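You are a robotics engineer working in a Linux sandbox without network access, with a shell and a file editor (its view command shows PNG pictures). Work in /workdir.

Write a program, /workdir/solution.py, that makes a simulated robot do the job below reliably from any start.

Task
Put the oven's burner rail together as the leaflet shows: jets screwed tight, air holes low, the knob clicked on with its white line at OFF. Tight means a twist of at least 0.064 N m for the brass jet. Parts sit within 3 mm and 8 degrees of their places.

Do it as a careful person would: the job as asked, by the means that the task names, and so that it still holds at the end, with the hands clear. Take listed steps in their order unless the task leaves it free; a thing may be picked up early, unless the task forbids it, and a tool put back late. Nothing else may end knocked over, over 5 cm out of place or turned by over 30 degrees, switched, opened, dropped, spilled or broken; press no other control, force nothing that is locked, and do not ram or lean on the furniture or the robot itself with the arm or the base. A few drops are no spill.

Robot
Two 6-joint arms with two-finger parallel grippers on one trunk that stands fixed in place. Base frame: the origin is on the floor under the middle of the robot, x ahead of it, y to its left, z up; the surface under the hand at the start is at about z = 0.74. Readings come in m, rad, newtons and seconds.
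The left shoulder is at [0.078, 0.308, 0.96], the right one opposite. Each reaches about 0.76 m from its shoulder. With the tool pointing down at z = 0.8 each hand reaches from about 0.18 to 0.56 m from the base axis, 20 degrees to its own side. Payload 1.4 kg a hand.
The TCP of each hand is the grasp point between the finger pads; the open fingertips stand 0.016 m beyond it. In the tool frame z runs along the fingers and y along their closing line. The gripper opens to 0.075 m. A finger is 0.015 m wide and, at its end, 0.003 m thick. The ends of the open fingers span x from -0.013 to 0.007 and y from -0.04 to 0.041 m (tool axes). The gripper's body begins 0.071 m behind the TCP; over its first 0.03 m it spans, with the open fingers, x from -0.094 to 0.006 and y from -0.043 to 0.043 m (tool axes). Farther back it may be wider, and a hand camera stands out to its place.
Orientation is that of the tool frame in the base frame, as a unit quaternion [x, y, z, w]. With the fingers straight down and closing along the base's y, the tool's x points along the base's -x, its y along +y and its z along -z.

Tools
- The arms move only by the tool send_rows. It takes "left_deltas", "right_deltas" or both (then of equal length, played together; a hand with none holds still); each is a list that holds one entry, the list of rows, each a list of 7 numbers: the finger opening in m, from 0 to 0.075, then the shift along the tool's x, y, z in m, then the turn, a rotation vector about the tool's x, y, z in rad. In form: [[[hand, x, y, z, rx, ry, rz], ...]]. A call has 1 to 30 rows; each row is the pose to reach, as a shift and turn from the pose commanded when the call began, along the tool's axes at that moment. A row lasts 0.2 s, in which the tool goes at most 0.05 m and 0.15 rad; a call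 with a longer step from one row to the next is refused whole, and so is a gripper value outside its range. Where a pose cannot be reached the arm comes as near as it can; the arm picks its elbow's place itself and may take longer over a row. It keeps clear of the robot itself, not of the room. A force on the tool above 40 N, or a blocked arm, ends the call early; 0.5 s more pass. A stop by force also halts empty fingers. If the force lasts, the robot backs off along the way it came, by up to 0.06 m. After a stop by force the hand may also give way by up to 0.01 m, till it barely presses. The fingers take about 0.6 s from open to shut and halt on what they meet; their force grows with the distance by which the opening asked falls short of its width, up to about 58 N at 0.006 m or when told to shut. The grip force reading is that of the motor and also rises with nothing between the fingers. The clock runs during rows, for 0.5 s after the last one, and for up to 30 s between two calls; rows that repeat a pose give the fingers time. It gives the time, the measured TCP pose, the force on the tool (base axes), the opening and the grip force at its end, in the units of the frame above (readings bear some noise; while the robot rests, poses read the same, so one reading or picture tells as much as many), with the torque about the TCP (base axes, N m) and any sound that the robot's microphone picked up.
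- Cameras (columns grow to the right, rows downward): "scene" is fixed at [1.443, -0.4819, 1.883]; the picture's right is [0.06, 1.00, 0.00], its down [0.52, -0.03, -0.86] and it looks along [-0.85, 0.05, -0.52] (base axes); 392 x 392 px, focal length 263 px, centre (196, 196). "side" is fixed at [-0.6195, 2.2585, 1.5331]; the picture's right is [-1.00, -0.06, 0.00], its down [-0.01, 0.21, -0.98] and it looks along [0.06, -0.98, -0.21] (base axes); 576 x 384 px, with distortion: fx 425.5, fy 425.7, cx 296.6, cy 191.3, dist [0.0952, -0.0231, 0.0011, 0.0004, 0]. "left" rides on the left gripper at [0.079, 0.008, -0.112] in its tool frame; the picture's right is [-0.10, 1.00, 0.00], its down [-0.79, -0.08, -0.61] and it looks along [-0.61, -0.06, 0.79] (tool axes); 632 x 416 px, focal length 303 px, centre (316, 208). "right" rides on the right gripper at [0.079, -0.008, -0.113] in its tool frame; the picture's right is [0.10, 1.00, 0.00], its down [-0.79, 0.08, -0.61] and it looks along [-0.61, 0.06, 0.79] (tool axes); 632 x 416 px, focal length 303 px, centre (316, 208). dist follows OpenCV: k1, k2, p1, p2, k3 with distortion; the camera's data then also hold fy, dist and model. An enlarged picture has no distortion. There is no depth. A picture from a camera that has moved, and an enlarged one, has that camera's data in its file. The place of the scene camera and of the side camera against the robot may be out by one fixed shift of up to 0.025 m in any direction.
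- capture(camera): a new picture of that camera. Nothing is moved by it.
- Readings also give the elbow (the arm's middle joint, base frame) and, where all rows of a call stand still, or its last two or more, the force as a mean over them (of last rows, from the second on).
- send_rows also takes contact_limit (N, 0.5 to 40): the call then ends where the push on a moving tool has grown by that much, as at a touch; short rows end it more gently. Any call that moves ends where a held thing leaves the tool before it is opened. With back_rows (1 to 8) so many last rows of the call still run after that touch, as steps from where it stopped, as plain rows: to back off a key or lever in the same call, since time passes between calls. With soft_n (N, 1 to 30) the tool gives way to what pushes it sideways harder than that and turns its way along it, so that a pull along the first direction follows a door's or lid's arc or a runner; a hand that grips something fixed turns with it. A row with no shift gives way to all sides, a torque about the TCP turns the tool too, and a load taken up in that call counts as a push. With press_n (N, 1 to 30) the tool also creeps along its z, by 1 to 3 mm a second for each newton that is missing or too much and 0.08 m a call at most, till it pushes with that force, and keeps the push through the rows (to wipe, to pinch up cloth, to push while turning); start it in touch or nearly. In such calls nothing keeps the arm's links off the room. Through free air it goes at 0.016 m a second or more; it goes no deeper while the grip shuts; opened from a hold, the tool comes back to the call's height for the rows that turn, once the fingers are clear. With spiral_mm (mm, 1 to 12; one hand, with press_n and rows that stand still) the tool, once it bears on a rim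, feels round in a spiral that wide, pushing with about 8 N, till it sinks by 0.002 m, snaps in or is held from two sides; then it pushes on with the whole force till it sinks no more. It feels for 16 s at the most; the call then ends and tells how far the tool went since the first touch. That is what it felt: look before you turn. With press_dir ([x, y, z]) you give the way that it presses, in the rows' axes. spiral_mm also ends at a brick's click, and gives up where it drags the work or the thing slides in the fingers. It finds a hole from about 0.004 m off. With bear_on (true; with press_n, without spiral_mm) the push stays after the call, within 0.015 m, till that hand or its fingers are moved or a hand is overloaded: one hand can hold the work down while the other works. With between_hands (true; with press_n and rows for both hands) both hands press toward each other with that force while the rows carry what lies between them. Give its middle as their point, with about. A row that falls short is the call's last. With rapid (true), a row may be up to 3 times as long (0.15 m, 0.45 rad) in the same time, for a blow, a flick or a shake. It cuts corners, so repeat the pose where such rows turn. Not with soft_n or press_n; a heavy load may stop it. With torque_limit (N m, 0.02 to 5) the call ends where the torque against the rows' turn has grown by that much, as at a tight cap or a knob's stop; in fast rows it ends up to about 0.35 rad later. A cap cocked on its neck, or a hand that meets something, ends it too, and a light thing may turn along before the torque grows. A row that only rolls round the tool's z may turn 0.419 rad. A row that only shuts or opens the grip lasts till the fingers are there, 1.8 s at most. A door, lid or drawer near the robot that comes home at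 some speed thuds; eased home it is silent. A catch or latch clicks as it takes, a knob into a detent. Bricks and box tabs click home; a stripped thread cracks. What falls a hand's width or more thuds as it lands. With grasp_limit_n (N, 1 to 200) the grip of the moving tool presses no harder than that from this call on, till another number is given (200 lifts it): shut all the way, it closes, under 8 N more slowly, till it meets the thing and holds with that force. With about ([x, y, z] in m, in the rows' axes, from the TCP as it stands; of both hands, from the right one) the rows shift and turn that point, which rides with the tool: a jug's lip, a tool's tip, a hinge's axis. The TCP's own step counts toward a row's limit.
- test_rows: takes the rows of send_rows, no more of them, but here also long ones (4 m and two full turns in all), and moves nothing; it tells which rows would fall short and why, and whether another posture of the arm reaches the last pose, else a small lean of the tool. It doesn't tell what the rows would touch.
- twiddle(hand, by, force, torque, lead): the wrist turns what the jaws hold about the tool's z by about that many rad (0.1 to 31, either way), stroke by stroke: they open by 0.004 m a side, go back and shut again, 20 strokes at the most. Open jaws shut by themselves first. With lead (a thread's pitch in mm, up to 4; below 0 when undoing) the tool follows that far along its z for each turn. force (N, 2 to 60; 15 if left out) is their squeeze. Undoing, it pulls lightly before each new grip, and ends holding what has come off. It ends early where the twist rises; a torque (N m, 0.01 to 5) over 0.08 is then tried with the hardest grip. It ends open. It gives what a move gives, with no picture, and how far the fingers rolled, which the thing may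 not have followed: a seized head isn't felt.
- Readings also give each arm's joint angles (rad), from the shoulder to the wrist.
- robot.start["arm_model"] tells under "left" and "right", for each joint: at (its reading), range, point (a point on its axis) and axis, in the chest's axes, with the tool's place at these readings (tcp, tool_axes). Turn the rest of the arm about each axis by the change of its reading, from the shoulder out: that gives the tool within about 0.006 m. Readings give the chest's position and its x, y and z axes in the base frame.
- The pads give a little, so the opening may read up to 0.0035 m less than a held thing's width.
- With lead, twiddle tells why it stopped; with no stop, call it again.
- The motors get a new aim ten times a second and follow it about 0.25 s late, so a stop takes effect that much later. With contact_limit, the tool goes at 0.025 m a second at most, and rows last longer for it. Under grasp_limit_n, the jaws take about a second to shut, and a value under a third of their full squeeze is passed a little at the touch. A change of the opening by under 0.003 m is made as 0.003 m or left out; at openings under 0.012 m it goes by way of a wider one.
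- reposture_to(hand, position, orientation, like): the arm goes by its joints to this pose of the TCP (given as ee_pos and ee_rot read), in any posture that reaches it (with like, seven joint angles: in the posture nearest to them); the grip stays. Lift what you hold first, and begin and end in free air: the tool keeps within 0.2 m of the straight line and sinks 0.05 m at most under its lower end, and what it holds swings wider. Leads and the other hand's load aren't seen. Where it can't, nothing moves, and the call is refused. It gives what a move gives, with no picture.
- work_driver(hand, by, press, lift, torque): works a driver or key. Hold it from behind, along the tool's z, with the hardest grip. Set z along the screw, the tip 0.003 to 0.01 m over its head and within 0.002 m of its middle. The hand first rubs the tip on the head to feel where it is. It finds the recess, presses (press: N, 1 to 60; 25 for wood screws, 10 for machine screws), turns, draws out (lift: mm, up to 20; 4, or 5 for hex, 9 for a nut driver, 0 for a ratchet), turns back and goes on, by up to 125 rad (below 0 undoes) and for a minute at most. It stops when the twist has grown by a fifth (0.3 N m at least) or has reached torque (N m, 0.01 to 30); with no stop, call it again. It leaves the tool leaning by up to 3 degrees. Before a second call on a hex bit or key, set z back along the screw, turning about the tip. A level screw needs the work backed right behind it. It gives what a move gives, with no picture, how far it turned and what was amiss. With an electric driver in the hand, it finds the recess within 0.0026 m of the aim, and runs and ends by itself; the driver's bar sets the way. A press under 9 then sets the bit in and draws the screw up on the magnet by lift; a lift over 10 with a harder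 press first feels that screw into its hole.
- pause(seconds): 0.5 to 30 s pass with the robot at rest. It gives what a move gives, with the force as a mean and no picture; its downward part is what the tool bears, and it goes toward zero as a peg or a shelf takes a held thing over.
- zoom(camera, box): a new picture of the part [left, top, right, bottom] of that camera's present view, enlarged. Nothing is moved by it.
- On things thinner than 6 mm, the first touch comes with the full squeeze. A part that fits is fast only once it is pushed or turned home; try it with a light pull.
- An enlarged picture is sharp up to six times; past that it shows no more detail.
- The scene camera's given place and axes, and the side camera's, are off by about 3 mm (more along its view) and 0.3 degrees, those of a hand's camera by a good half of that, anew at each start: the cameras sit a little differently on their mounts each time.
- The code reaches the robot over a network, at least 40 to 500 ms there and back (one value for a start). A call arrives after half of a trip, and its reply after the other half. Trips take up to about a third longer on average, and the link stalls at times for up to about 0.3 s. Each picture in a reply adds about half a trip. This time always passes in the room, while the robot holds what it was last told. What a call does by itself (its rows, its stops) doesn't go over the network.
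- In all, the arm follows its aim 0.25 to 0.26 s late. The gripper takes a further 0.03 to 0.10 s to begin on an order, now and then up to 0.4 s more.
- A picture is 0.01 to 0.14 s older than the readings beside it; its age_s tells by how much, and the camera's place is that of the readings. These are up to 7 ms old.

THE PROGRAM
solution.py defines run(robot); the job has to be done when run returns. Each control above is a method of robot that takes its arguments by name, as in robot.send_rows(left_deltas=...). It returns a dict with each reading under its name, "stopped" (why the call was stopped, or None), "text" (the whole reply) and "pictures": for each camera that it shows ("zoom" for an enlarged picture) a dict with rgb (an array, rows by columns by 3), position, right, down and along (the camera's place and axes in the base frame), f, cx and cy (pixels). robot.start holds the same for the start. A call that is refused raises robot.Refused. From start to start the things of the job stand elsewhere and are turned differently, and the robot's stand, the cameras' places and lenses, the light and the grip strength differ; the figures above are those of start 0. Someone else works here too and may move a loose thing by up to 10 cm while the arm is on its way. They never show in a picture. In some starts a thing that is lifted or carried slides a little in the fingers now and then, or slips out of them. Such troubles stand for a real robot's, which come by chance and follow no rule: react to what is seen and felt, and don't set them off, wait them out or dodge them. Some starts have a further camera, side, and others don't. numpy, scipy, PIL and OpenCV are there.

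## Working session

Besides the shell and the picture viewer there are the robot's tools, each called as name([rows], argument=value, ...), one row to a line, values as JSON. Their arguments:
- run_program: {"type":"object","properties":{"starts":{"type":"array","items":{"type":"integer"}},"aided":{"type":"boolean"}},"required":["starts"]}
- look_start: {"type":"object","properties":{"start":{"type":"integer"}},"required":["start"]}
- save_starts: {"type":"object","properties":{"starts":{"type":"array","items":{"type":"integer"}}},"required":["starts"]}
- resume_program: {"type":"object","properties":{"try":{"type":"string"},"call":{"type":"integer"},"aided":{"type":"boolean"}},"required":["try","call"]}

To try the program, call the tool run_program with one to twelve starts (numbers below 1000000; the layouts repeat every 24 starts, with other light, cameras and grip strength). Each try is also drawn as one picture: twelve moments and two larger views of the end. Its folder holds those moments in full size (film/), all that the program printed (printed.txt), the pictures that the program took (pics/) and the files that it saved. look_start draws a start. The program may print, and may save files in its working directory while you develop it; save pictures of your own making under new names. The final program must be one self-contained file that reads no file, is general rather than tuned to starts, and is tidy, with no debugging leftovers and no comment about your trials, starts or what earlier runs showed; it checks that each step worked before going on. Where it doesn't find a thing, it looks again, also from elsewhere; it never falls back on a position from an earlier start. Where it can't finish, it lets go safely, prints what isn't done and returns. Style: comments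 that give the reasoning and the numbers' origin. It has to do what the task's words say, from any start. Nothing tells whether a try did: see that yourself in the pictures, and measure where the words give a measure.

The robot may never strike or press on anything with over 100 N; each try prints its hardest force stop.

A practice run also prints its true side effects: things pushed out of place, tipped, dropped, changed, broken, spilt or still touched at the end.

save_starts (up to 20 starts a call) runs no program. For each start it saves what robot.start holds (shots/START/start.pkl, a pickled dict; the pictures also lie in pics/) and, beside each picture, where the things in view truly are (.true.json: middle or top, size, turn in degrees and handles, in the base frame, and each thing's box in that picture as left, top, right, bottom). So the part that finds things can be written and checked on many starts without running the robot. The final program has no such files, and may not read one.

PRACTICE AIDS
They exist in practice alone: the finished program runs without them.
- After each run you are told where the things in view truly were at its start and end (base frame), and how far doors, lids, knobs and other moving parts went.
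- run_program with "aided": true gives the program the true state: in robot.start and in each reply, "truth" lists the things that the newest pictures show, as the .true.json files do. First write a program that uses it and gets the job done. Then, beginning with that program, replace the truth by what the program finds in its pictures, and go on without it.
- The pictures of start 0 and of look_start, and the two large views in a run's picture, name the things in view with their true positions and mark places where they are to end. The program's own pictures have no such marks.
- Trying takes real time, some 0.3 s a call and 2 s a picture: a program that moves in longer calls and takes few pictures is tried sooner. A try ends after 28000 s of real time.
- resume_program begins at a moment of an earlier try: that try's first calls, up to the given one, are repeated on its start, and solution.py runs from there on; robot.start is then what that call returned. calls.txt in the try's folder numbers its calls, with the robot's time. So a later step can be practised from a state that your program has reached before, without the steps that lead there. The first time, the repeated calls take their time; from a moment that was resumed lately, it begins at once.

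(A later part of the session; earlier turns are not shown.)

```bash
cd /workdir; cat src/d_arm.py src/e_world.py
```

```text
# ---------------------------------------------------------------------------- the arms

JOINTS = [0, 1, 3, 4, 5, 6]      # entry 2 of the seven readings never moves
# Measured on the arm: the joints' springs (N m/rad); how far each joint trails its aim before it
# overcomes its friction, and how far it sags (rad), with the hand 0.3 m and 0.6 m from the shoulder.
STIFFNESS = np.array([80, 80, 80, 10, 10, 10])
PLAY = np.array([[5, 17, 14, 10, 10, 9], [6, 25, 18, 15, 12, 10]]) * 1e-3
SAG = np.array([[0, 2.5, 3.5, -1, 0, 0], [0, 3.3, 6.5, -1, 0, 0]]) * 1e-3
# A shake's first swing, in units of the play. Signs and sizes are such that the TCP stays nearly still.
SWING = np.array([2.3, 1.85, -2.4, 2.4, 2.3, 2.3])


class Mishap(Exception):
    """A step didn't work out; the job looks again and tries anew."""


def pointing(azimuth, tilt):
    """Hand orientation: fingers tilted from straight down toward the azimuth, with the
    camera on the opposite side and the closing line level."""
    return turn(UP * azimuth) @ turn(-EY * tilt) @ np.diag([-1.0, 1.0, -1.0])


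class Kinematics:
    """The arm of arm_model: a yaw joint, three parallel pitch joints, a side swing, a roll."""

    def __init__(self, start, side):
        model, chest = start["arm_model"][side], np.array(start["chest position"])
        self.at, self.limits = np.array(model["at"])[JOINTS], np.array(model["range"])[JOINTS]
        self.points, self.axes = np.array(model["point"])[JOINTS] + chest, unit(np.array(model["axis"])[JOINTS])
        self.tool = Pose(model["tcp"] + chest, Rotation.from_matrix(np.array(model["tool_axes"]).T).as_matrix())
        self.base, pitch, swing, roll = self.points[0], self.axes[1], self.axes[4], self.axes[5]
        self.out = np.cross(pitch, UP)
        wrist = self.points[5] + roll * ((self.points[4] - self.points[5]) @ roll)
        self.wrist = self.tool.inv() @ wrist
        # The pitch joints work in one plane; there, points are written as up + i * outward.
        flat = [(x - self.base) @ (UP + 1j * self.out) for x in (*self.points[1:4], wrist)]
        self.shoulder, self.links = flat[0], np.diff(flat)
        self.frame = np.array([pitch, swing, np.cross(pitch, swing)]).T
        self.roll_sign = np.sign(self.frame[:, 2] @ roll)
        self.swing_zero = np.arcsin(self.roll_sign * roll @ pitch)
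        self.to_frame = self.tool.R.T @ turn(swing * self.swing_zero) @ self.frame

    def forward(self, q):
        """The tool's pose and its Jacobian."""
        chain, axes, points = Pose(), [], []
        for axis, point, R in zip(self.axes, self.points, turn(self.axes * (q - self.at)[:, None])):
            axes.append(chain.R @ axis)
            points.append(chain @ point)
            chain = chain @ Pose(point - R @ point, R)
        pose = chain @ self.tool
        return pose, np.vstack([np.cross(axes, pose.p - points).T, np.transpose(axes)])

    def inverse(self, pose):
        """Joint angles for a pose, elbow up; None if it is too far."""
        w = pose @ self.wrist - self.base
        yaw = wrap(heading(w) - heading(self.out))
        M = self.frame.T @ turn(-yaw * UP) @ pose.R @ self.to_frame
        pitch, swing, roll = np.arctan2(-M[1, 2], M[2, 2]), np.arcsin(np.clip(M[0, 2], -1, 1)), np.arctan2(-M[0, 1], M[0, 0])
        a, b, c = self.links
        target = w[2] + 1j * np.hypot(w[0], w[1]) - c * np.exp(1j * pitch) - self.shoulder
        cos = (abs(target) ** 2 - abs(a) ** 2 - abs(b) ** 2) / (2 * abs(a) * abs(b))
        if abs(cos) > 1:
            return None
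        elbow = np.arccos(cos) - np.angle(b / a)
        shoulder = np.angle(target / (a + b * np.exp(1j * elbow)))
        q = self.at + (yaw * self.axes[0, 2], shoulder, elbow, pitch - shoulder - elbow, swing - self.swing_zero, roll * self.roll_sign)
        q[5] = wrap(q[5])
        return q

    def leeway(self, q):
        """Angle to the nearest joint limit. The controller falls short with the elbow under
        0.4 rad from straight; the last two bounds were fitted to where test_rows finds that the
        arm would meet the robot's body."""
        if q is None:
            return -1.0
        return min((q - self.limits[:, 0]).min(), (self.limits[:, 1] - q).min(), (q[2] - 0.4) / 2,
                   2.6 - q[2], 2.6 - q[:3] @ (1, 0.6, 0.65))

    def within_limits(self, q):
        return np.clip(q, self.limits[:, 0] + 0.01, self.limits[:, 1] - 0.01)


class Calibration:
    """Kalman filter for how far each hand truly is from its readings, and for where the rail
    lies. The rail lies level on the table, so each sight of it tells about both."""

    # Per arm: joint offsets, their change per rad, the pitch joints' sag, a shift of the tool.
    PRIOR = np.r_[np.array([0.7, 1.5, 1.5, 2, 1.5, 3.5]) * DEG, np.full(6, 0.7 * DEG), np.full(3, 1 * DEG), np.full(3, 2 * MM)]
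    REST = spread_of(1.5, 0.5)   # what this model leaves unexplained
    SLOT = {"left": slice(3, 21), "right": slice(21, 39)}

    def __init__(self):
        self.state = np.zeros(39)
        self.cov = np.diag(np.r_[0, 0, 0, self.PRIOR, self.PRIOR] ** 2)
        self.rail, self.sighted = None, set()

    def basis(self, arm, q):
        pose, J = arm.kin.forward(q)
        bend = np.cumsum(q[1:4])
        sag = np.r_[np.sin(bend[0]) - 0.5, np.sin(bend[1]) - 0.9, np.tanh(3 * (2.7 - bend[2]))]
        return np.hstack([J, J * (q - (0.3, 0.5, 1.5, 0.8, 1.6, 0)), J[:, 1:4] * sag, np.vstack([pose.R, np.zeros((3, 3))])])

    def error(self, arm, q):
        return self.basis(arm, q) @ self.state[self.SLOT[arm.side]]

    def release_rail(self, pose):
        """The rail is first seen at about this pose, or has moved there."""
        self.rail = Pose((*pose.p[:2], TABLE), turn(UP * heading(pose.R[:, 0])))
        self.cov[:3], self.cov[:, :3] = 0, 0
        self.cov[:3, :3] = np.diag([0.05, 0.05, 0.3]) ** 2

    def expect(self, arm):
        """How a sight of the rail from the arm's present pose depends on the state, and its covariance."""
        lever = np.eye(6)
        lever[:3, 3:] = np.cross(self.rail.p - arm.pose.p, np.eye(3))
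        H = np.zeros((6, len(self.state)))
        H[:, self.SLOT[arm.side]] = lever @ self.basis(arm, arm.q)
        H[(0, 1, 5), (0, 1, 2)] = -1
        return H, H @ self.cov @ H.T + lever @ self.REST @ lever.T

    def observe(self, arm, seen):
        """Take in a Fit of the rail from the arm's present pose."""
        self.sighted.add(arm.side)
        miss = None if self.rail is None else self.rail.minus(seen.pose)
        if miss is None or miss @ np.linalg.solve(self.expect(arm)[1] + seen.cov, miss) > 30:
            self.release_rail(seen.pose)
        (H, spread), miss = self.expect(arm), self.rail.minus(seen.pose)
        gain = self.cov @ H.T @ np.linalg.inv(spread + seen.cov)
        self.state += gain @ miss
        self.cov -= gain @ H @ self.cov
        self.rail = self.rail.nudged(np.r_[self.state[:2], 0, 0, 0, self.state[2]])
        self.state[:3] = 0


class Arm:
    """One arm, moved in true poses; `read` and `aim` are in the motors' own terms."""

    def __init__(self, robot, side, calibration):
        self.robot, self.side, self.calibration = robot, side, calibration
        self.kin = Kinematics(robot.start, side)
        self.snapped = False   # whether a click has been heard
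        self.still = True
        self.take(robot.start)
        self.aim, self.grip = self.read, 0.075
        self.load, self.trim = 0.0, np.zeros(6)   # weight in the fingers (N); what SAG has been seen to leave out
        picture = robot.start["pictures"][side]
        self.mount = self.read.inv() @ camera_pose(picture)
        self.lens = {key: picture[key] for key in ("f", "cx", "cy")} | {"rgb": picture["rgb"]}

    def take(self, reply):
        self.reply = reply
        self.snapped |= "snap" in reply.get("text", "")
        self.read = Pose(reply[self.side + "_ee_pos"], Rotation.from_quat(reply[self.side + "_ee_rot"]).as_matrix())
        self.q = np.array(reply[self.side + "_joint angles"])[JOINTS]
        self.opening = reply[self.side + "_opening"]
        self.force = np.array(reply[self.side + "_contact_force"])
        self.torque = np.array(reply[self.side + "_torque"])

    @property
    def pose(self):
        return self.read.nudged(self.calibration.error(self, self.q))

    def joints_for(self, pose):
        """Readings at which the hand truly has this pose; None if out of reach."""
        q = self.kin.inverse(pose)
        for _ in range(2):
            if q is not None:
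                q = self.kin.inverse(pose.nudged(-self.calibration.error(self, q)))
        return q

    def reach(self, pose):
        q = self.joints_for(pose)
        if q is None:
            raise Mishap("the way is out of reach")
        return self.kin.within_limits(q)

    def pose_at(self, q):
        return self.kin.forward(q)[0].nudged(self.calibration.error(self, q))

    def send(self, aims, **options):
        """Play rows that go through these aims. Gives whether the torque limit ended them."""
        for first in range(0, len(aims), 30):
            chunk = aims[first:first + 30]
            steps = [self.aim.inv() @ aim for aim in chunk]
            rows = [[self.grip, *step.p.tolist(), *turn_vector(step.R).tolist()] for step in steps]
            try:
                reply = self.robot.send_rows(**{self.side + "_deltas": [rows]}, **options)
            except self.robot.Refused as refusal:
                raise Mishap(f"rows were refused: {refusal}") from None
            self.take(reply)
            self.aim, self.still = chunk[-1], False
            stop = reply["stopped"] or "out of reach" in reply["text"] and "the arm fell short"
            if stop:
                self.aim_anew()
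                if "torque grew" in stop:
                    return True
                raise Mishap(stop)
        return False

    def rest(self):
        """When a call returns, the soft arm is still creeping by a millimetre or more."""
        if not self.still:
            self.take(self.robot.pause(seconds=0.6))
            self.still = True

    def aim_anew(self):
        """Rows count from the robot's aim, and after a stop that lies some degrees from the
        reading. A move to where the hand already is makes it known again."""
        self.aim = self.read
        with contextlib.suppress(self.robot.Refused):
            self.take(self.robot.reposture_to(hand=self.side, position=self.read.p.tolist(), like=self.reply[self.side + "_joint angles"],
                                              orientation=Rotation.from_matrix(self.read.R).as_quat().tolist()))

    def aims_for(self, qs, step=0.04):
        """Aims for a row of joint vectors, with more put in where a row would be too long."""
        # The model is tied to the readings here, so that its small errors drop out.
        here = self.kin.inverse(self.aim)
        aims, last, last_q = [], self.aim, self.q if here is None else here
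        for q in map(self.kin.within_limits, qs):
            far = self.kin.forward(q)[0].minus(last)
            n = int(max(np.linalg.norm(far[:3]) / step, np.linalg.norm(far[3:]) / 0.125)) + 1
            aims += [self.kin.forward(last_q + (q - last_q) * k / n)[0] for k in range(1, n + 1)]
            last, last_q = aims[-1], q
        return aims

    def braced(self, q, push=0.0):
        """The joints' aims that hold them at q while the pads push down with a force (N), and
        their play there. An aim that merely lay lower would swing the soft wrist aside."""
        pose, J = self.kin.forward(q)
        far = np.clip(np.linalg.norm((pose.p - self.kin.base)[:2]) / 0.3 - 1, 0, 1)
        force = UP * (self.load - push)
        lead = J.T @ np.r_[force, np.cross(pose.R @ PAD, force)] / STIFFNESS
        return q + lead - self.trim - (1 - far, far) @ SAG, (1 - far, far) @ PLAY

    def follow(self, qs, push=0.0, **options):
        """Go through joint vectors, each joint's aim leading by what its friction holds it back.
        A downward push (N) is taken off again at the end."""
        leads = 0.85 * np.clip(np.diff([self.kin.inverse(self.read), *qs], axis=0) / 0.004, -1, 1)
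        aims = [self.braced(q, push) for q in qs] + [self.braced(qs[-1])] * (2 if push else 1)
        return self.send(self.aims_for([q + play * leads[min(k, len(qs) - 1)] for k, (q, play) in enumerate(aims)]), **options)

    def straight(self, goal, step=0.02, start=None):
        """Joint vectors along the straight way to a true pose."""
        start = start or self.pose
        way = goal.minus(start)
        n = int(max(np.linalg.norm(way[:3]) / step, np.linalg.norm(way[3:]) / 0.12)) + 1
        return [self.reach(start.nudged(way * k / n)) for k in range(1, n + 1)]

    def settle(self, goal, across=np.inf, height=np.inf):
        """Come to rest at a true pose in free air; try again while more than across or height (m) off.
        Friction would leave the hand up to 10 mm short. Aims that swing to and fro by a little more
        than the play, and less each time, centre the joints to about a millimetre."""
        for _ in range(5):
            *way, q = self.straight(goal, 0.012)
            aim, play = self.braced(q)
            swings = [aim + play * (SWING + (1.15 * np.sign(SWING) - SWING) * k / 7) * (-1) ** k for k in range(8) for _ in range(2)]
            self.send(self.aims_for([self.braced(x)[0] for x in way] + [aim, *swings, aim]))
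            self.rest()
            off = self.pose.p - goal.p
            DEBUG('settle', self, goal, q)
            self.trim += 0.25 * np.clip(self.kin.inverse(self.read) - q, -0.02, 0.02)
            excess = max(np.hypot(*off[:2]) - across, abs(off[2]) - height)
            if excess < 0:
                break
        if excess > 2.5 * MM:
            raise Mishap("the hand doesn't come to its place")

    def press(self, stages):
        """Push down through stages of (true pose, force in N). The shake lets the joints give way to
        whatever guides the part. The push is taken off at the end, so nothing springs when the fingers open."""
        qs = []
        for pose, push in stages:
            aim, play = self.braced(self.reach(pose), push)
            qs += [aim + 0.85 * play * SWING * sign for sign in (1, 1, -1, -1)]
        rest = self.braced(self.reach(pose))[0]
        self.send(self.aims_for([*qs, aim, aim, rest, rest]))

    def set_grip(self, opening, force=None):
        self.grip = float(opening)
        return self.send([self.aim], **({"grasp_limit_n": force} if force else {}))

    def view_from(self, pose):
        """What a picture from this true pose would cover; it has no pixels of its own."""
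        return View(self.lens, pose @ self.mount, pose, self.opening)

    def look(self, point=None, radius=None):
        """A picture: whole, or enlarged to show radius (m) about a point."""
        self.rest()
        if point is None:
            picture = self.robot.capture(camera=self.side)["pictures"][self.side]
        else:
            whole = self.view_from(self.pose)
            # Past six times an enlargement shows no more detail.
            half = whole.extent / 2 * np.clip(radius / whole.pixel_size(point) / (whole.extent[1] / 2), 1 / 6, 1)
            mid = np.clip(whole.pixels(point), half, whole.extent - half)
            box = np.round(np.r_[mid - half, mid + half]).astype(int).tolist()
            picture = self.robot.zoom(camera=self.side, box=box)["pictures"]["zoom"]
        self.read = camera_pose(picture) @ self.mount.inv()
        return View(picture, self.pose @ self.mount, self.pose, self.opening)


def camera_pose(picture):
    axes = np.array([picture["right"], picture["down"], picture["along"]]).T
    return Pose(picture["position"], Rotation.from_matrix(axes).as_matrix())


# ---------------------------------------------------------------------------- what is where

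class Part:
    def __init__(self, shape, pose):
        self.shape, self.pose = shape, pose
        self.seat, self.circled = None, False   # circled: looked at from all sides, as it rests now
        self.votes = int(shape.flip is None)   # how many more views have borne the pose out than its flip

    @property
    def mid(self):
        return self.pose @ self.shape.mid

    def count(self, vote):
        self.votes = int(np.clip(self.votes + vote, -2, 2))


class World:
    """The rail, the parts, and a map of whatever else stands on the table."""

    CELL = 0.01
    CORNER = np.array([0.0, -0.7, TABLE])
    GRID = CORNER + CELL * np.moveaxis(np.mgrid[:95, :155, :34], 0, -1)

    def __init__(self, calibration):
        self.calibration, self.parts = calibration, []
        self.empty = np.zeros(self.GRID.shape[:3], bool)
        self.clutter = np.ones(self.GRID.shape[:3])   # distance from those other things
        self.table = None   # the hull of where the things first stood, which is table for sure

    @property
    def rail(self):
        return self.calibration.rail

    def things(self, but=None):
        parts = [(part.shape, part.pose) for part in self.parts if part is not but]
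        return parts if self.rail is None else [(RAIL, self.rail), *parts]

    def loose(self):
        return [part for part in self.parts if not part.seat]

    def assembly(self):
        """The rail with all that is on it, as one shape."""
        return Rail(Placed(part.shape, part.seat.pose(Pose())) for part in self.parts if part.seat)

    def floor(self, point):
        """Height of what a part at this place lies on: the table or the rail."""
        column = np.r_[point[:2], TABLE] + UP * np.arange(40)[:, None] * MM
        return column[np.flatnonzero(np.r_[True, RAIL.gap(self.rail.inv() @ column[1:]) <= 0])[-1], 2]

    def landing(self, view, u, height):
        """Where a part rests if a pixel shows the point that lies this high (m) in it."""
        for z in TABLE + np.array([38, 28, 9, 0]) * MM:   # bar, valve, plate, table
            spot = view.on_plane(u, z + height)
            if self.floor(spot) > z - 2 * MM:
                return np.r_[spot[:2], self.floor(spot)]

    def clutter_at(self, X):
        cells = np.clip(np.round((X - self.CORNER) / self.CELL).astype(int), 0, np.array(self.clutter.shape) - 1)
        return self.clutter[tuple(cells.T)]

    def carve(self, views):
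        """Where a line of sight ends on wood or on a known thing, it has met nothing else.
        Things stand on the table, so all above such a line is empty as well."""
        low = self.GRID[:, :, :18]
        for view in views:
            masks = colours(view)
            known = np.any([silhouette(view, shape.solids, pose, 7 * MM) for shape, pose in self.things()], axis=0)
            free = ndimage.binary_erosion(ndimage.binary_opening(~(masks["wood"] | known)) == 0, iterations=4) & masks["clear"]
            col, row = np.moveaxis(np.clip(view.pixels(low), 0, view.extent - 1).astype(int), -1, 0)
            self.empty[:, :, :18] |= free[row, col]
        # Only the leaflet behind the rail stands higher than that. It leans back by 35 degrees; 2 cells in 5 allow for 22.
        behind = (self.GRID[:, :, 0, 0] > self.rail.p[0]) & (np.abs(self.GRID[:, :, 0, 1] - self.rail.p[1]) < 0.3)
        self.empty[:, :, 17] |= ~behind
        for k in range(1, self.empty.shape[2]):
            self.empty[:, :, k] |= self.empty[:, :, k - 1]
            self.empty[1:, :, k] |= self.empty[:-1, :, k] & behind[1:] & (k > 2 and k % 5 in (1, 3))
        # Nearer or farther right than all the things, the table soon ends, and floor would pass for clutter.
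        points = np.concatenate([pose @ shape.skin for shape, pose in self.things()])[:, :2]
        inward = (self.GRID[..., :2] > np.minimum(points.min(0), self.rail.p[:2] - (0, 0.25))).all(-1)
        solid = ndimage.binary_opening(~self.empty & inward, np.ones((2, 2, 1)))
        self.table = Delaunay(points)
        self.clutter = (ndimage.distance_transform_edt(~solid) - 0.5) * self.CELL

    def rooms(self, X, needs):
        """How much more room than they need these points have: from the table, the clutter and each thing."""
        rooms = [(X[:, 2] - TABLE - needs).min(), (self.clutter_at(X) - needs).min()]
        for shape, pose in self.things():
            near = (np.linalg.norm(X - pose @ shape.mid, axis=1) < shape.size + 0.04) & (X[:, 2] < pose.p[2] + shape.height + 0.06)
            if near.any():
                rooms.append((shape.gap(pose.inv() @ X[near]) - needs[near]).min())
        return np.array(rooms)

    def hand_rooms(self, hand, opening, load=None):
        points, needs = hand_skin(round(opening / MM))
        if load is not None:
            points, needs = np.r_[points, load], np.r_[needs, np.zeros(len(load))]
        return self.rooms(hand @ points, needs)

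    def bare_spots(self, but=None):
        """Points of the table, and how far each is from any thing."""
        points = self.GRID[::2, ::2, 0].reshape(-1, 3)
        room = self.clutter[::2, ::2, 0].ravel() * (self.table.find_simplex(points[:, :2]) >= 0)
        for shape, pose in self.things(but):
            room = np.minimum(room, shape.gap(pose.inv() @ (points + UP * 8 * MM)))
        return points, room
```

```bash
cd /workdir; cat src/f_planner.py src/g_scout.py
```

```text
# ---------------------------------------------------------------------------- choosing poses

AZIMUTHS = np.arange(-180, 180, 15) * DEG
TILTS = np.array([-45, -38, -32, -20, -10, 0, 10, 20, 28, 35, 40, 45, 52, 58]) * DEG
STROKE_STEP = 7 * DEG
SPARE = 18 * MM    # the fingers open this much wider than a part
MOVE = 4.0         # the cost of one more pick and place, against 0 to 1 for a cramped pose


def opening_for(width):
    return min(width + SPARE, 0.075)


def tilt_of(hand):
    return np.arctan2(-hand.R[2, 0], -hand.R[2, 2])


class Seat:
    """Where a part belongs on the rail. foot: where it rests when put on. guide: how far the stud,
    jet, tube or shaft then reaches into it. home: where it ends, if it is driven on from there."""

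    def __init__(self, name, shape, foot, guide, home=None, base=None):
        self.name, self.shape, self.foot, self.guide, self.base = name, shape, foot, guide, base
        self.home = foot if home is None else home
        self.part, self.done, self.misses = None, False, 0

    def pose(self, rail):
        return rail @ Pose(self.home if self.done else self.foot)


class Hold:
    """A part in a hand: its pose in the tool frame, its width between the fingers, and whether it is round there."""

    def __init__(self, arm, part, pose, width, rolls):
        self.arm, self.part, self.shape, self.width, self.rolls = arm, part, part.shape, width, rolls
        self.pose = self.taken = pose   # now, and when the fingers closed

    def slack(self):
        """How far the part could slide down and still be held: a tube, until its upper end is at the pads."""
        return max(self.shape.height - (self.taken.inv() @ PAD)[2], 0.0) * (self.shape in TUBES)

    def key(self):
        """Holds with the same key lead to the same hand poses."""
        axes = self.pose.R[:, 2 if self.shape.round else 1:]
        return (self.arm.side, *np.round(axes.ravel() * 20), *np.round(self.pose.p / (3 * MM)))


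class Planner:
    """Finds hand poses that are in reach and clear of everything, and ranks them by a cost."""

    def __init__(self, world, arms):
        self.world, self.arms = world, arms
        self.troubled = []   # (arm, joint vector) at which something has gone wrong
        self.rested = []     # Parts as they rested before they were only set down again

    def cost(self, arm, hand, opening, rise=0.0):
        """inf for a pose that can't be taken, or can't be reached from rise (m) above."""
        if hand.p[0] < 0.205 or arm.kin.leeway(arm.kin.inverse(hand)) < -0.1:   # nearer, the hand meets the trunk
            return np.inf
        q = arm.joints_for(hand)
        leeway = arm.kin.leeway(q)
        if leeway > 0.05 and rise:
            leeway = min(leeway, arm.kin.leeway(arm.joints_for(hand.shifted(UP * rise))) + 0.02)
        if leeway <= 0.05:
            return np.inf
        rooms = self.world.hand_rooms(hand, opening)
        if rooms.min() < 0:
            return np.inf
        trouble = sum(max(1.5 - 2.5 * np.abs(q - bad).max(), 0) for user, bad in self.troubled if user is arm)
        # At a tilt of 20 degrees the camera sees under what the hand holds, and still looks down on it.
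        return ((np.maximum(1 - rooms / 0.015, 0) ** 2).sum() + max(1 - leeway / 0.25, 0) + trouble
                + 0.5 * abs(tilt_of(hand) - 20 * DEG) + 0.1 * abs(q[5]))

    def allows(self, arm, hand, opening):
        """A looser test, for a pose that was planned and has since been corrected by sight."""
        return arm.kin.leeway(arm.joints_for(hand)) > 0.01 and self.world.hand_rooms(hand, opening)[1:].min() > -2 * MM

    def picks(self, part):
        """(cost, hand pose, Hold) for the ways to pick a part up, cheapest first."""
        shape, pose, best = part.shape, part.pose, {}
        standing, floor = abs(elevation(pose)) > 75 * DEG, max((pose @ shape.skin)[:, 2].min(), TABLE)
        for height, width, across in shape.holds:
            # The closing line is level, and square to the part's axis.
            if standing and across is None:
                azimuths = AZIMUTHS
            elif standing or across is None:
                azimuths = heading(np.cross(pose.R @ across, UP) if standing else pose.R[:, 2]) + np.array([0, np.pi])
            else:
                continue
            for arm, azimuth, tilt in itertools.product(self.arms, azimuths, TILTS):
                R = pointing(azimuth, tilt)
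                hand = Pose(pose @ (UP * height) - R @ PAD, R)
                hand = hand.shifted(UP * max(floor + 3.5 * MM - (hand @ TIPS)[:, 2].min(), 0))
                cost = self.cost(arm, hand, opening_for(width), clearing(hand, part))
                hold = Hold(arm, part, hand.inv() @ pose, width, across is None)
                cost += 0.5 * (hold.rolls and not shape.round)   # the knob's skirt is a narrow hold
                if cost < best.get(hold.key(), (np.inf,))[0]:
                    best[hold.key()] = cost, hand, hold
        return sorted(best.values(), key=lambda pick: pick[0])

    def mounting(self, hold, seat):
        """(cost, hand pose) of the best way to put a held part on its seat; inf if there is none."""
        hands = [self.world.rail @ Pose(seat.foot, turn(UP * a)) @ hold.pose.inv() for a in (AZIMUTHS if hold.shape.round else [0])]
        if not -25 * DEG < tilt_of(hands[0]) < 47 * DEG:
            return np.inf, None
        costs = np.array([self.cost(hold.arm, hand, opening_for(hold.width), seat.guide + 0.03) for hand in hands])
        return costs.min(), hands[costs.argmin()]

    def strokes(self, seat):
        """(arm, hand poses of one clockwise stroke about a jet). An upright hand only rolls; where
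        the jet is too far for that, a tilted one swings about it. The longer the stroke the better."""
        best, point = (0, None, None), self.world.rail @ seat.home + UP * 14 * MM
        for arm, tilt in itertools.product(self.arms, np.array([0, 10, 20, 28, 35, 40, 45]) * DEG):
            axes = [pointing(heading(point - arm.kin.base) - k * STROKE_STEP, tilt) for k in range(-22, 23)]
            hands = [Pose(point - R @ PAD, R) for R in axes]
            costs = np.array([self.cost(arm, hand, opening_for(2 * JET.radius), 0.03) for hand in hands])
            for first, steps in itertools.product(range(len(hands)), range(3, 23)):
                merit = steps / (1 + tilt) / (4 + costs[first:first + steps + 1].max())
                if first + steps < len(hands) and merit > best[0]:
                    best = merit, arm, hands[first:first + steps + 1]
        if not best[0]:
            raise Mishap("no room to turn the " + seat.name)
        return best[1:]

    def spots(self, arm, part, seat, near):
        """(cost, point) for roomy places on the table, from where the work can go on."""
        points, room = self.world.bare_spots(part)
        goal = self.world.rail @ seat.foot
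        nearest = min(self.arms, key=lambda other: np.linalg.norm(other.kin.base - goal))
        costs = 2 * np.linalg.norm((points - near)[:, :2], axis=1) + np.maximum(1 - (room - part.shape.size) / 0.06, 0)
        for user in (arm, nearest):
            # Between 0.28 and 0.42 m from the shoulder a hand can tilt both ways.
            costs += 8 * np.maximum(np.abs(np.linalg.norm((points - user.kin.base)[:, :2], axis=1) - 0.35) - 0.07, 0)
        costs[room < part.shape.radius + 0.025] = np.inf
        for _ in range(10):
            k = costs.argmin()
            if np.isfinite(costs[k]):
                yield costs[k], points[k]
            costs[np.linalg.norm(points - points[k], axis=1) < 0.05] = np.inf

    def settings(self, hold, spot):
        """(cost, hand pose, Part as it would then rest) for the ways to set a held part down at a spot.
        One that lies takes a move more to stand up, and half the time another."""
        shape, found = hold.shape, []
        for tilt in TILTS:
            raised = elevation(Pose(R=pointing(0, tilt)) @ hold.pose)
            rest = 90 * DEG if raised > 90 * DEG - shape.lean else 0.0
            if rest or abs(raised - 5 * DEG) < 15 * DEG:
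                for azimuth in AZIMUTHS:
                    pose = shape.resting(spot, pointing(azimuth, tilt) @ hold.pose.R)
                    hand, axis = pose @ hold.pose.inv(), pose.R[:, 2]
                    if (hand @ TIPS)[:, 2].min() < spot[2] + 2 * MM:
                        hand = hand.shifted(UP * (spot[2] + 2 * MM - (hand @ TIPS)[:, 2].min()))
                    cost = self.cost(hold.arm, hand, opening_for(hold.width), 0.04) + 2 * abs(raised - rest)
                    if np.isfinite(cost):
                        fallen = turn(np.cross(axis, UP if rest else level(heading(axis)))) @ pose.R
                        found.append((cost + 1.5 * MOVE * (not rest), hand, Part(shape, shape.resting(spot, fallen))))
        return sorted(found, key=lambda setting: setting[0])

    def goes_on(self, part, seat):
        """Whether the next move could mount this part or, if it lies, stand it up."""
        for _, _, hold in self.picks(part):
            if elevation(part.pose) > 75 * DEG:
                if np.isfinite(self.mounting(hold, seat)[0]):
                    return True
            elif any(elevation(then.pose) > 75 * DEG for _, _, then in self.settings(hold, np.r_[part.mid[:2], TABLE])):
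                return True
        return False

    def setting(self, hold, seat, near, bound=np.inf, known=None):
        """(cost, hand pose, resting Part) of the best way to set a held part down, if it is below bound."""
        best, known = (bound, None, None), {} if known is None else known
        for spot_cost, spot in self.spots(hold.arm, hold.part, seat, near):
            if MOVE + spot_cost >= best[0]:
                break
            for cost, hand, then in self.settings(hold, spot):
                cost += MOVE + spot_cost
                if cost >= best[0]:
                    break
                axes = then.pose.R[:, 2 if hold.shape.round else 1:]
                key = (*spot, *np.round(axes.ravel() * 3))
                if key not in known:
                    known[key] = self.goes_on(then, seat)
                # To put a part back as it has rested before would lead round in circles.
                repeats = sum(part.shape is then.shape and np.linalg.norm(part.mid - then.mid) < 0.04
                              and part.pose.R[:, 2] @ then.pose.R[:, 2] > 0.8 for part in (*self.rested, hold.part))
                cost += MOVE * (repeats + (not known[key]))
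                if cost < best[0]:
                    best = cost, hand, then
        return best

    def plan(self, parts, seat):
        """(hand pose, Hold) for picking up the part that is easiest to bring on toward a seat."""
        picks = sorted((pick for part in parts for pick in self.picks(part)), key=lambda pick: pick[0])
        best, chosen, known = np.inf, None, {}
        for direct in (True, False):
            for cost, hand, hold in picks:
                if cost + MOVE * (not direct) < best:
                    self.world.parts.remove(hold.part)
                    cost += (self.mounting(hold, seat) if direct else self.setting(hold, seat, hold.part.mid, best - cost, known))[0]
                    self.world.parts.append(hold.part)
                    if cost < best - 1e-6:
                        best, chosen = cost, (hand, hold)
        return chosen

    def lookouts(self, point, distance):
        """(arm, hand pose) from which a point shows beside the fingers, each from another side."""
        used = []
        for arm in sorted(self.arms, key=lambda arm: np.linalg.norm(arm.kin.base - point)):
            for azimuth in heading(point - arm.kin.base) + np.array([0, 50, -50, 100, -100, 30, -30]) * DEG:
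                axes = (pointing(azimuth, tilt * DEG) for tilt in (10, 20, 0, 30, -15, 40))
                hands = (Pose(point - R[:, 2] * distance, R) for R in axes)
                clear = (h for h in hands if np.isfinite(self.cost(arm, h, 0.075)) and self.world.hand_rooms(h, 0.075).min() > 0.012)
                if all(abs(wrap(azimuth - other)) > 25 * DEG for other in used) and (hand := next(clear, None)):
                    used.append(azimuth)
                    yield arm, hand

    def route(self, arm, goal, hold=None):
        """Joint vectors to a pose: up, across as low as leaves 15 mm to spare, and down.
        If it can, it also leaves room for a held part to slide."""
        load, slack = (hold.pose @ hold.shape.skin, hold.slack()) if hold else (None, 0.0)
        start, opening, best = arm.pose, max(arm.grip, arm.opening), (-np.inf, None)
        ends = min(self.world.hand_rooms(pose, opening, load).min() for pose in (start, goal))
        lowest = min(start.p[2], goal.p[2])
        if load is None and np.linalg.norm(start.p - goal.p) > 0.08:
            lowest = max(lowest, TABLE + 0.11)   # clear of a long tube, should someone have moved one
        for height in np.arange(lowest, TABLE + 0.31, 0.02):
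            first, last = raised(arm, start, height), raised(arm, goal, height)
            try:
                up, down, qb = arm.straight(first, 0.025), arm.straight(goal, 0.025, last), arm.reach(last)
            except Mishap:
                continue
            qa = up[-1]
            # Rows of 0.1 rad keep the hand under 0.04 m a row.
            across = list(np.linspace(qa, qb, 2 + int(max(np.abs(qb - qa).max() / 0.11, np.linalg.norm(last.p - first.p) / 0.03))))
            least = [min(self.world.hand_rooms(arm.pose_at(q), opening, load).min() for q in leg) for leg in (across, up + down)]
            spare = min(least[0] - 0.015, least[1] - min(ends, 0.008) + 0.004)
            if min(spare, 0) >= best[0]:
                best = min(spare, 0), up + across + across[-1:] + down
            slack -= 0.02 * (spare >= 0)
            if slack < 0:
                break
        if best[0] < -0.015:
            raise Mishap("no clear way for the hand")
        return best[1]


def clearing(hand, part):
    """How far above its hold a hand must be for its fingertips to clear the part."""
    return max((part.pose @ part.shape.skin)[:, 2].max() + 0.012 - (hand @ TIPS)[:, 2].min(), 0.025)


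def raised(arm, pose, height):
    """A pose lifted to a height, and drawn toward the shoulder if it is out of reach up there."""
    if height <= pose.p[2]:
        return pose
    pose = pose.shifted(UP * (height - pose.p[2]))
    inward = level(heading(arm.kin.base - pose.p))
    poses = (pose.shifted(inward * d) for d in (0, 0.01, 0.02, 0.035, 0.05, 0.07, 0.1, -0.02, -0.05))
    return next((p for p in poses if arm.kin.leeway(arm.joints_for(p)) > 0.04), pose)


# ---------------------------------------------------------------------------- finding things

GOOD = 0.5   # a thing that is there matches by 0.6 to 0.9, a wrong one by 0.4 at the most
RESTING = spread_of(np.array([12, 12, 4]), np.array([1.5, 1.5, 5]))


class Scout:
    """Keeps the world up to date from the pictures of a hand that stands still."""

    def __init__(self, world):
        self.world, self.calibration = world, world.calibration
        self.trail = {}   # where a part of each shape was last seen before it went missing

    def missing(self):
        return [shape for shape, count in KIT.items() if sum(part.shape is shape for part in self.world.parts) < count]

    def forget(self, part):
        self.trail[part.shape] = part.mid
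        if part in self.world.parts:
            self.world.parts.remove(part)

    def find_rail(self, view, shape):
        """The rail from scratch: the long yellow patch gives its line, the outline tells which way round."""
        fits = [Fit(None)]
        for u in blobs(view, "brass", [], (0.1, 0.3)):
            X = view.on_plane(u, TABLE + 0.03)
            along = heading(np.linalg.eigh(np.cov(X.T))[1][:, -1])
            for flip in (0, np.pi):
                axes = [turn(UP * (along + flip + a)) for a in np.arange(-12, 13, 3) * DEG]
                guesses = [Pose(X.mean(0) - R @ (0, 0.03, 0.03), R) for R in axes]
                fits.append(locate(view, shape, guesses, spread_of(np.array([40, 40, 12]), 3.5), 0.08))
        return best_of(fits)

    def place_rail(self, arm, views, shape, others):
        """The rail near where the calibration expects it, which is trusted two thirds as far as it says."""
        rail, spread = self.world.rail, 1.5 ** 2 * self.calibration.expect(arm)[1]
        shift, swing = np.sqrt(spread.diagonal()[:3].sum()), np.sqrt(spread[5, 5])
        guesses = [rail.nudged(np.r_[0, 0, 0, 0, 0, a * swing]) for a in (0, -0.7, 0.7, -1.4, 1.4)]
        starts = search(views[0], shape, guesses, spread, np.clip(2 * shift, 0.02, 0.06), others)[:2]
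        return best_of(fit(views, shape, rail, spread, reach * MM, others, start) for start, reach in ((rail, 4), *((s, 6) for s in starts)))

    def sight_rail(self, arm, views, held=()):
        """The rail's pose as these views show it, or None. From an ample view the calibration
        learns, which moves the hand's true pose; the views and the result are moved along."""
        shape, others = self.world.assembly(), [*((part.shape, part.pose) for part in self.world.loose()), *held]
        seen, rail = Fit(None), self.world.rail
        # A tilted hand may see no more than the bar's end: enough to place a part, too little to learn from.
        ample = rail is None or len(views[0].outline(shape, rail, others)[0]) * 7 * views[0].pixel_size(rail.p) > 0.4
        if rail is not None and (ample or len(views) > 1):
            seen = self.place_rail(arm, views, shape, others)
        if ample and seen.match < GOOD:
            seen = best_of([seen, self.find_rail(views[0], shape)])
        DEBUG('rail', seen)
        if not ample or seen.match < GOOD:
            return seen.pose if seen.match > 0.8 * GOOD else None
        seen = fit(views, shape, seen.pose, spread_of(10, 3), 1.5 * MM, others)   # free of what was expected
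        before = arm.pose
        self.calibration.observe(arm, seen)
        change = arm.pose @ before.inv()
        for view in views:
            view.eye, view.hand = change @ view.eye, change @ view.hand
        for part in self.world.parts:
            if part.seat:
                part.pose = part.seat.pose(self.world.rail)
        return change @ seen.pose

    def read_mark(self, view, part):
        """The outline doesn't tell where a tube's air holes or the knob's white line are; the mark does."""
        part.count(mark_vote(view, part.shape, part.pose))
        DEBUG('vote', part, part.votes)
        if part.votes < 0:
            part.pose, part.votes = part.pose @ part.shape.flip, -part.votes

    def check(self, arm, part, view=None):
        """Whether a resting part is still about where it was; its pose is measured anew. Without
        a view, or if that leaves a doubt, an enlarged picture decides."""
        close = view is None
        view = view or arm.look(part.mid, part.shape.size + 0.02)
        turns = [0] if part.shape.round and abs(elevation(part.pose)) > 75 * DEG else [0, -8, 8, -16, 16]
        guesses = [part.pose.swung(UP * a * DEG, part.mid) for a in turns]
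        found = locate(view, part.shape, guesses, RESTING, 0.02, self.world.things(part))
        DEBUG('check', part, found, close)
        if found.match < GOOD:
            return not close and self.check(arm, part)
        part.pose = found.pose
        if close:
            self.read_mark(view, part)
        return True

    def identify(self, view, guesses):
        """Add the part that matches best, given lists of guesses by shape, if it is a missing one."""
        fits = [(locate(view, shape, poses, RESTING, 0.02, self.world.things()), shape) for shape, poses in guesses]
        found, shape = max(fits, key=lambda entry: entry[0].match * (entry[0].count > 25))
        part = Part(shape, found.pose)
        DEBUG('identify', part, found)
        # The same thing is seen up to 25 mm apart from two sides.
        twin = any(other.shape is shape and np.linalg.norm(other.mid - part.mid) < 0.025 for other in self.world.parts)
        if found.match > GOOD and shape in self.missing() and not twin:
            self.world.parts.append(part)
            self.read_mark(view, part)

    def examine(self, arm, view, u, shapes, height, fallen):
        """Take a close look at what a pixel shows, if that may be a missing part of one of these shapes."""
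        guesses = []
        for shape in shapes:
            spot = self.world.landing(view, u, height or shape.height)
            guesses += [(shape, lying_at(shape, [rest], spot)) for rest in (shape.rests if fallen or shape is JET else shape.rests[:1])]
        # What lies within the clutter is out of reach, or else only pictured on the leaflet.
        if set(shapes) & set(self.missing()) and self.world.clutter_at(spot + UP * 0.02) > 0:
            self.identify(arm.look(guesses[0][1][0] @ shapes[0].mid, shapes[0].size + 0.025), guesses)

    def discover(self, arm, view, thorough):
        """Look for the missing parts in a whole picture. If thorough, they may have fallen over."""
        for u in mouths(view, self.world.things(), 0.8 if thorough else 0.9):
            self.examine(arm, view, u, TUBES, None, False)
        for colour, shapes, least in (("red", [KNOB], 18), ("brass", [SMALL_HEAD, JET], 10), ("grey", [LARGE_HEAD], 40)):
            for u in blobs(view, colour, self.world.things(), (least * MM, 85 * MM)):
                self.examine(arm, view, u.mean(0), shapes, 0.015, thorough)
        # What colour doesn't show, a tube on its side or brass on the yellow bar, is sought by its outline alone.
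        for shape in self.missing() if thorough else []:
            last = self.trail.get(shape)
            spots = [] if last is None else [np.r_[last[:2] + 0.07 * np.array(way), TABLE] for way in ((0, 0), (1, 1), (1, -1), (-1, 1), (-1, -1))]
            for spot in [*spots, *self.world.rail @ STUDS]:
                if shape in self.missing() and view.open_to(spot[None]).all():
                    found = locate(view, shape, lying_at(shape, shape.rests[:2], spot), spread_of(np.array([50, 50, 8]), 4), 0.05, self.world.things())
                    if found.match > 0.7 * GOOD:
                        mid = found.pose @ shape.mid
                        self.examine(arm, view, view.pixels(mid), [shape], mid[2] - (found.pose @ shape.skin)[:, 2].min(), True)

    def scan(self, arm, thorough=False):
        """Bring all that a whole picture shows up to date; gives that picture."""
        view = arm.look()
        self.sight_rail(arm, [view])
        if arm.side in self.calibration.sighted:
            for part in self.world.loose():
                skin = part.pose @ part.shape.skin
                if np.linalg.norm(part.mid - view.eye.p) < 0.36 and view.open_to(skin, self.world.things(part)).mean() > 0.85:
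                    if not self.check(arm, part, view):
                        self.forget(part)
            self.discover(arm, view, thorough)
        return view

    def measure_hold(self, view, hold):
        """Measure how a part lies in the fingers. One picture hardly tells its distance, but since it was
        taken it can only have slid up or down, pivoted about the closing line or rolled about its axis."""
        R, axis = view.hand.R, view.hand.R @ hold.taken.R[:, 2]
        ways = [np.r_[UP * 4 * MM, 0, 0, 0], np.r_[R @ np.cross(EY, hold.taken.p - PAD), R @ EY] * 5 * DEG, np.r_[0, 0, 0, axis * 3 * DEG]]
        spread = spread_of(np.array([1, 2, 1]), 1, R) + sum(np.outer(way, way) for way in ways)
        rolled = spun(hold.shape, hold.taken) if hold.rolls else [hold.taken]
        slid = [pose @ Pose(-UP * slide) for pose in rolled for slide in np.arange(0, hold.slack() + MM, 0.017)]
        found, merit = Fit(None), -1
        for a in (0, -8, 8, -16, 16, -26, 26, -36, 36, -47, 47):
            if abs(a) <= 16 or found.match < 0.65:
                other = locate(view, hold.shape, [view.hand @ pose.swung(EY * a * DEG, PAD) for pose in slid], spread, 0.013)
                # Reflections on a short part can mimic a pivot, so one has to match clearly better.
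                if other.match - 0.005 * min(abs(a), 20) > merit:
                    found, merit = other, other.match - 0.005 * min(abs(a), 20)
        DEBUG('hold', hold, view.hand.inv() @ found.pose, found)
        if found.match < 0.8 * GOOD:
            raise Mishap(f"the {hold.shape.name} doesn't show in the fingers")
        hold.pose = view.hand.inv() @ found.pose
        hold.part.count(mark_vote(view, hold.shape, found.pose))

    def measure_seat(self, arm, seat, hold=None):
        """The pose that a part has when put on its seat, as seen from here; gives the close view too."""
        top = self.world.rail @ seat.foot + UP * seat.guide
        far = np.linalg.norm(arm.pose @ hold.pose @ hold.shape.mid - top) if hold else 0
        focus = (top + arm.pose @ hold.pose @ hold.shape.mid) / 2 if hold else self.world.rail @ (seat.foot + seat.shape.mid)
        views, held = [arm.look(), arm.look(focus, seat.shape.size + far / 2 + 0.008)], []
        if hold:
            self.measure_hold(views[1], hold)
            held = [(hold.shape, arm.pose @ hold.pose)]
        rail = self.sight_rail(arm, views, held)
        held = [(hold.shape, arm.pose @ hold.pose)] if hold else []
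        target, sure = (rail or self.world.rail) @ Pose(seat.foot), rail is not None
        if seat.base:
            # What the part goes onto is measured itself: a tube has play on its jet, and its mouth is far
            # above the rail. A steeply tilted hand sees nothing else.
            shape, base = seat.base.shape, seat.base.pose(rail or self.world.rail)
            others = [*held, *self.world.things(seat.base.part)[1:]]
            found = (fit(views[::-1], shape, base, spread_of(0.7, 0.7), 2 * MM, others) if sure
                     else locate(views[1], shape, [base], spread_of(4, 1), 0.012, others))
            DEBUG('base', found, base)
            if found.match > (0.7 if sure else 1) * GOOD:
                target, sure = Pose(found.pose @ (base.inv() @ target.p), target.R), True
        if not sure:
            raise Mishap("the rail doesn't show")
        return target, views[1]
```

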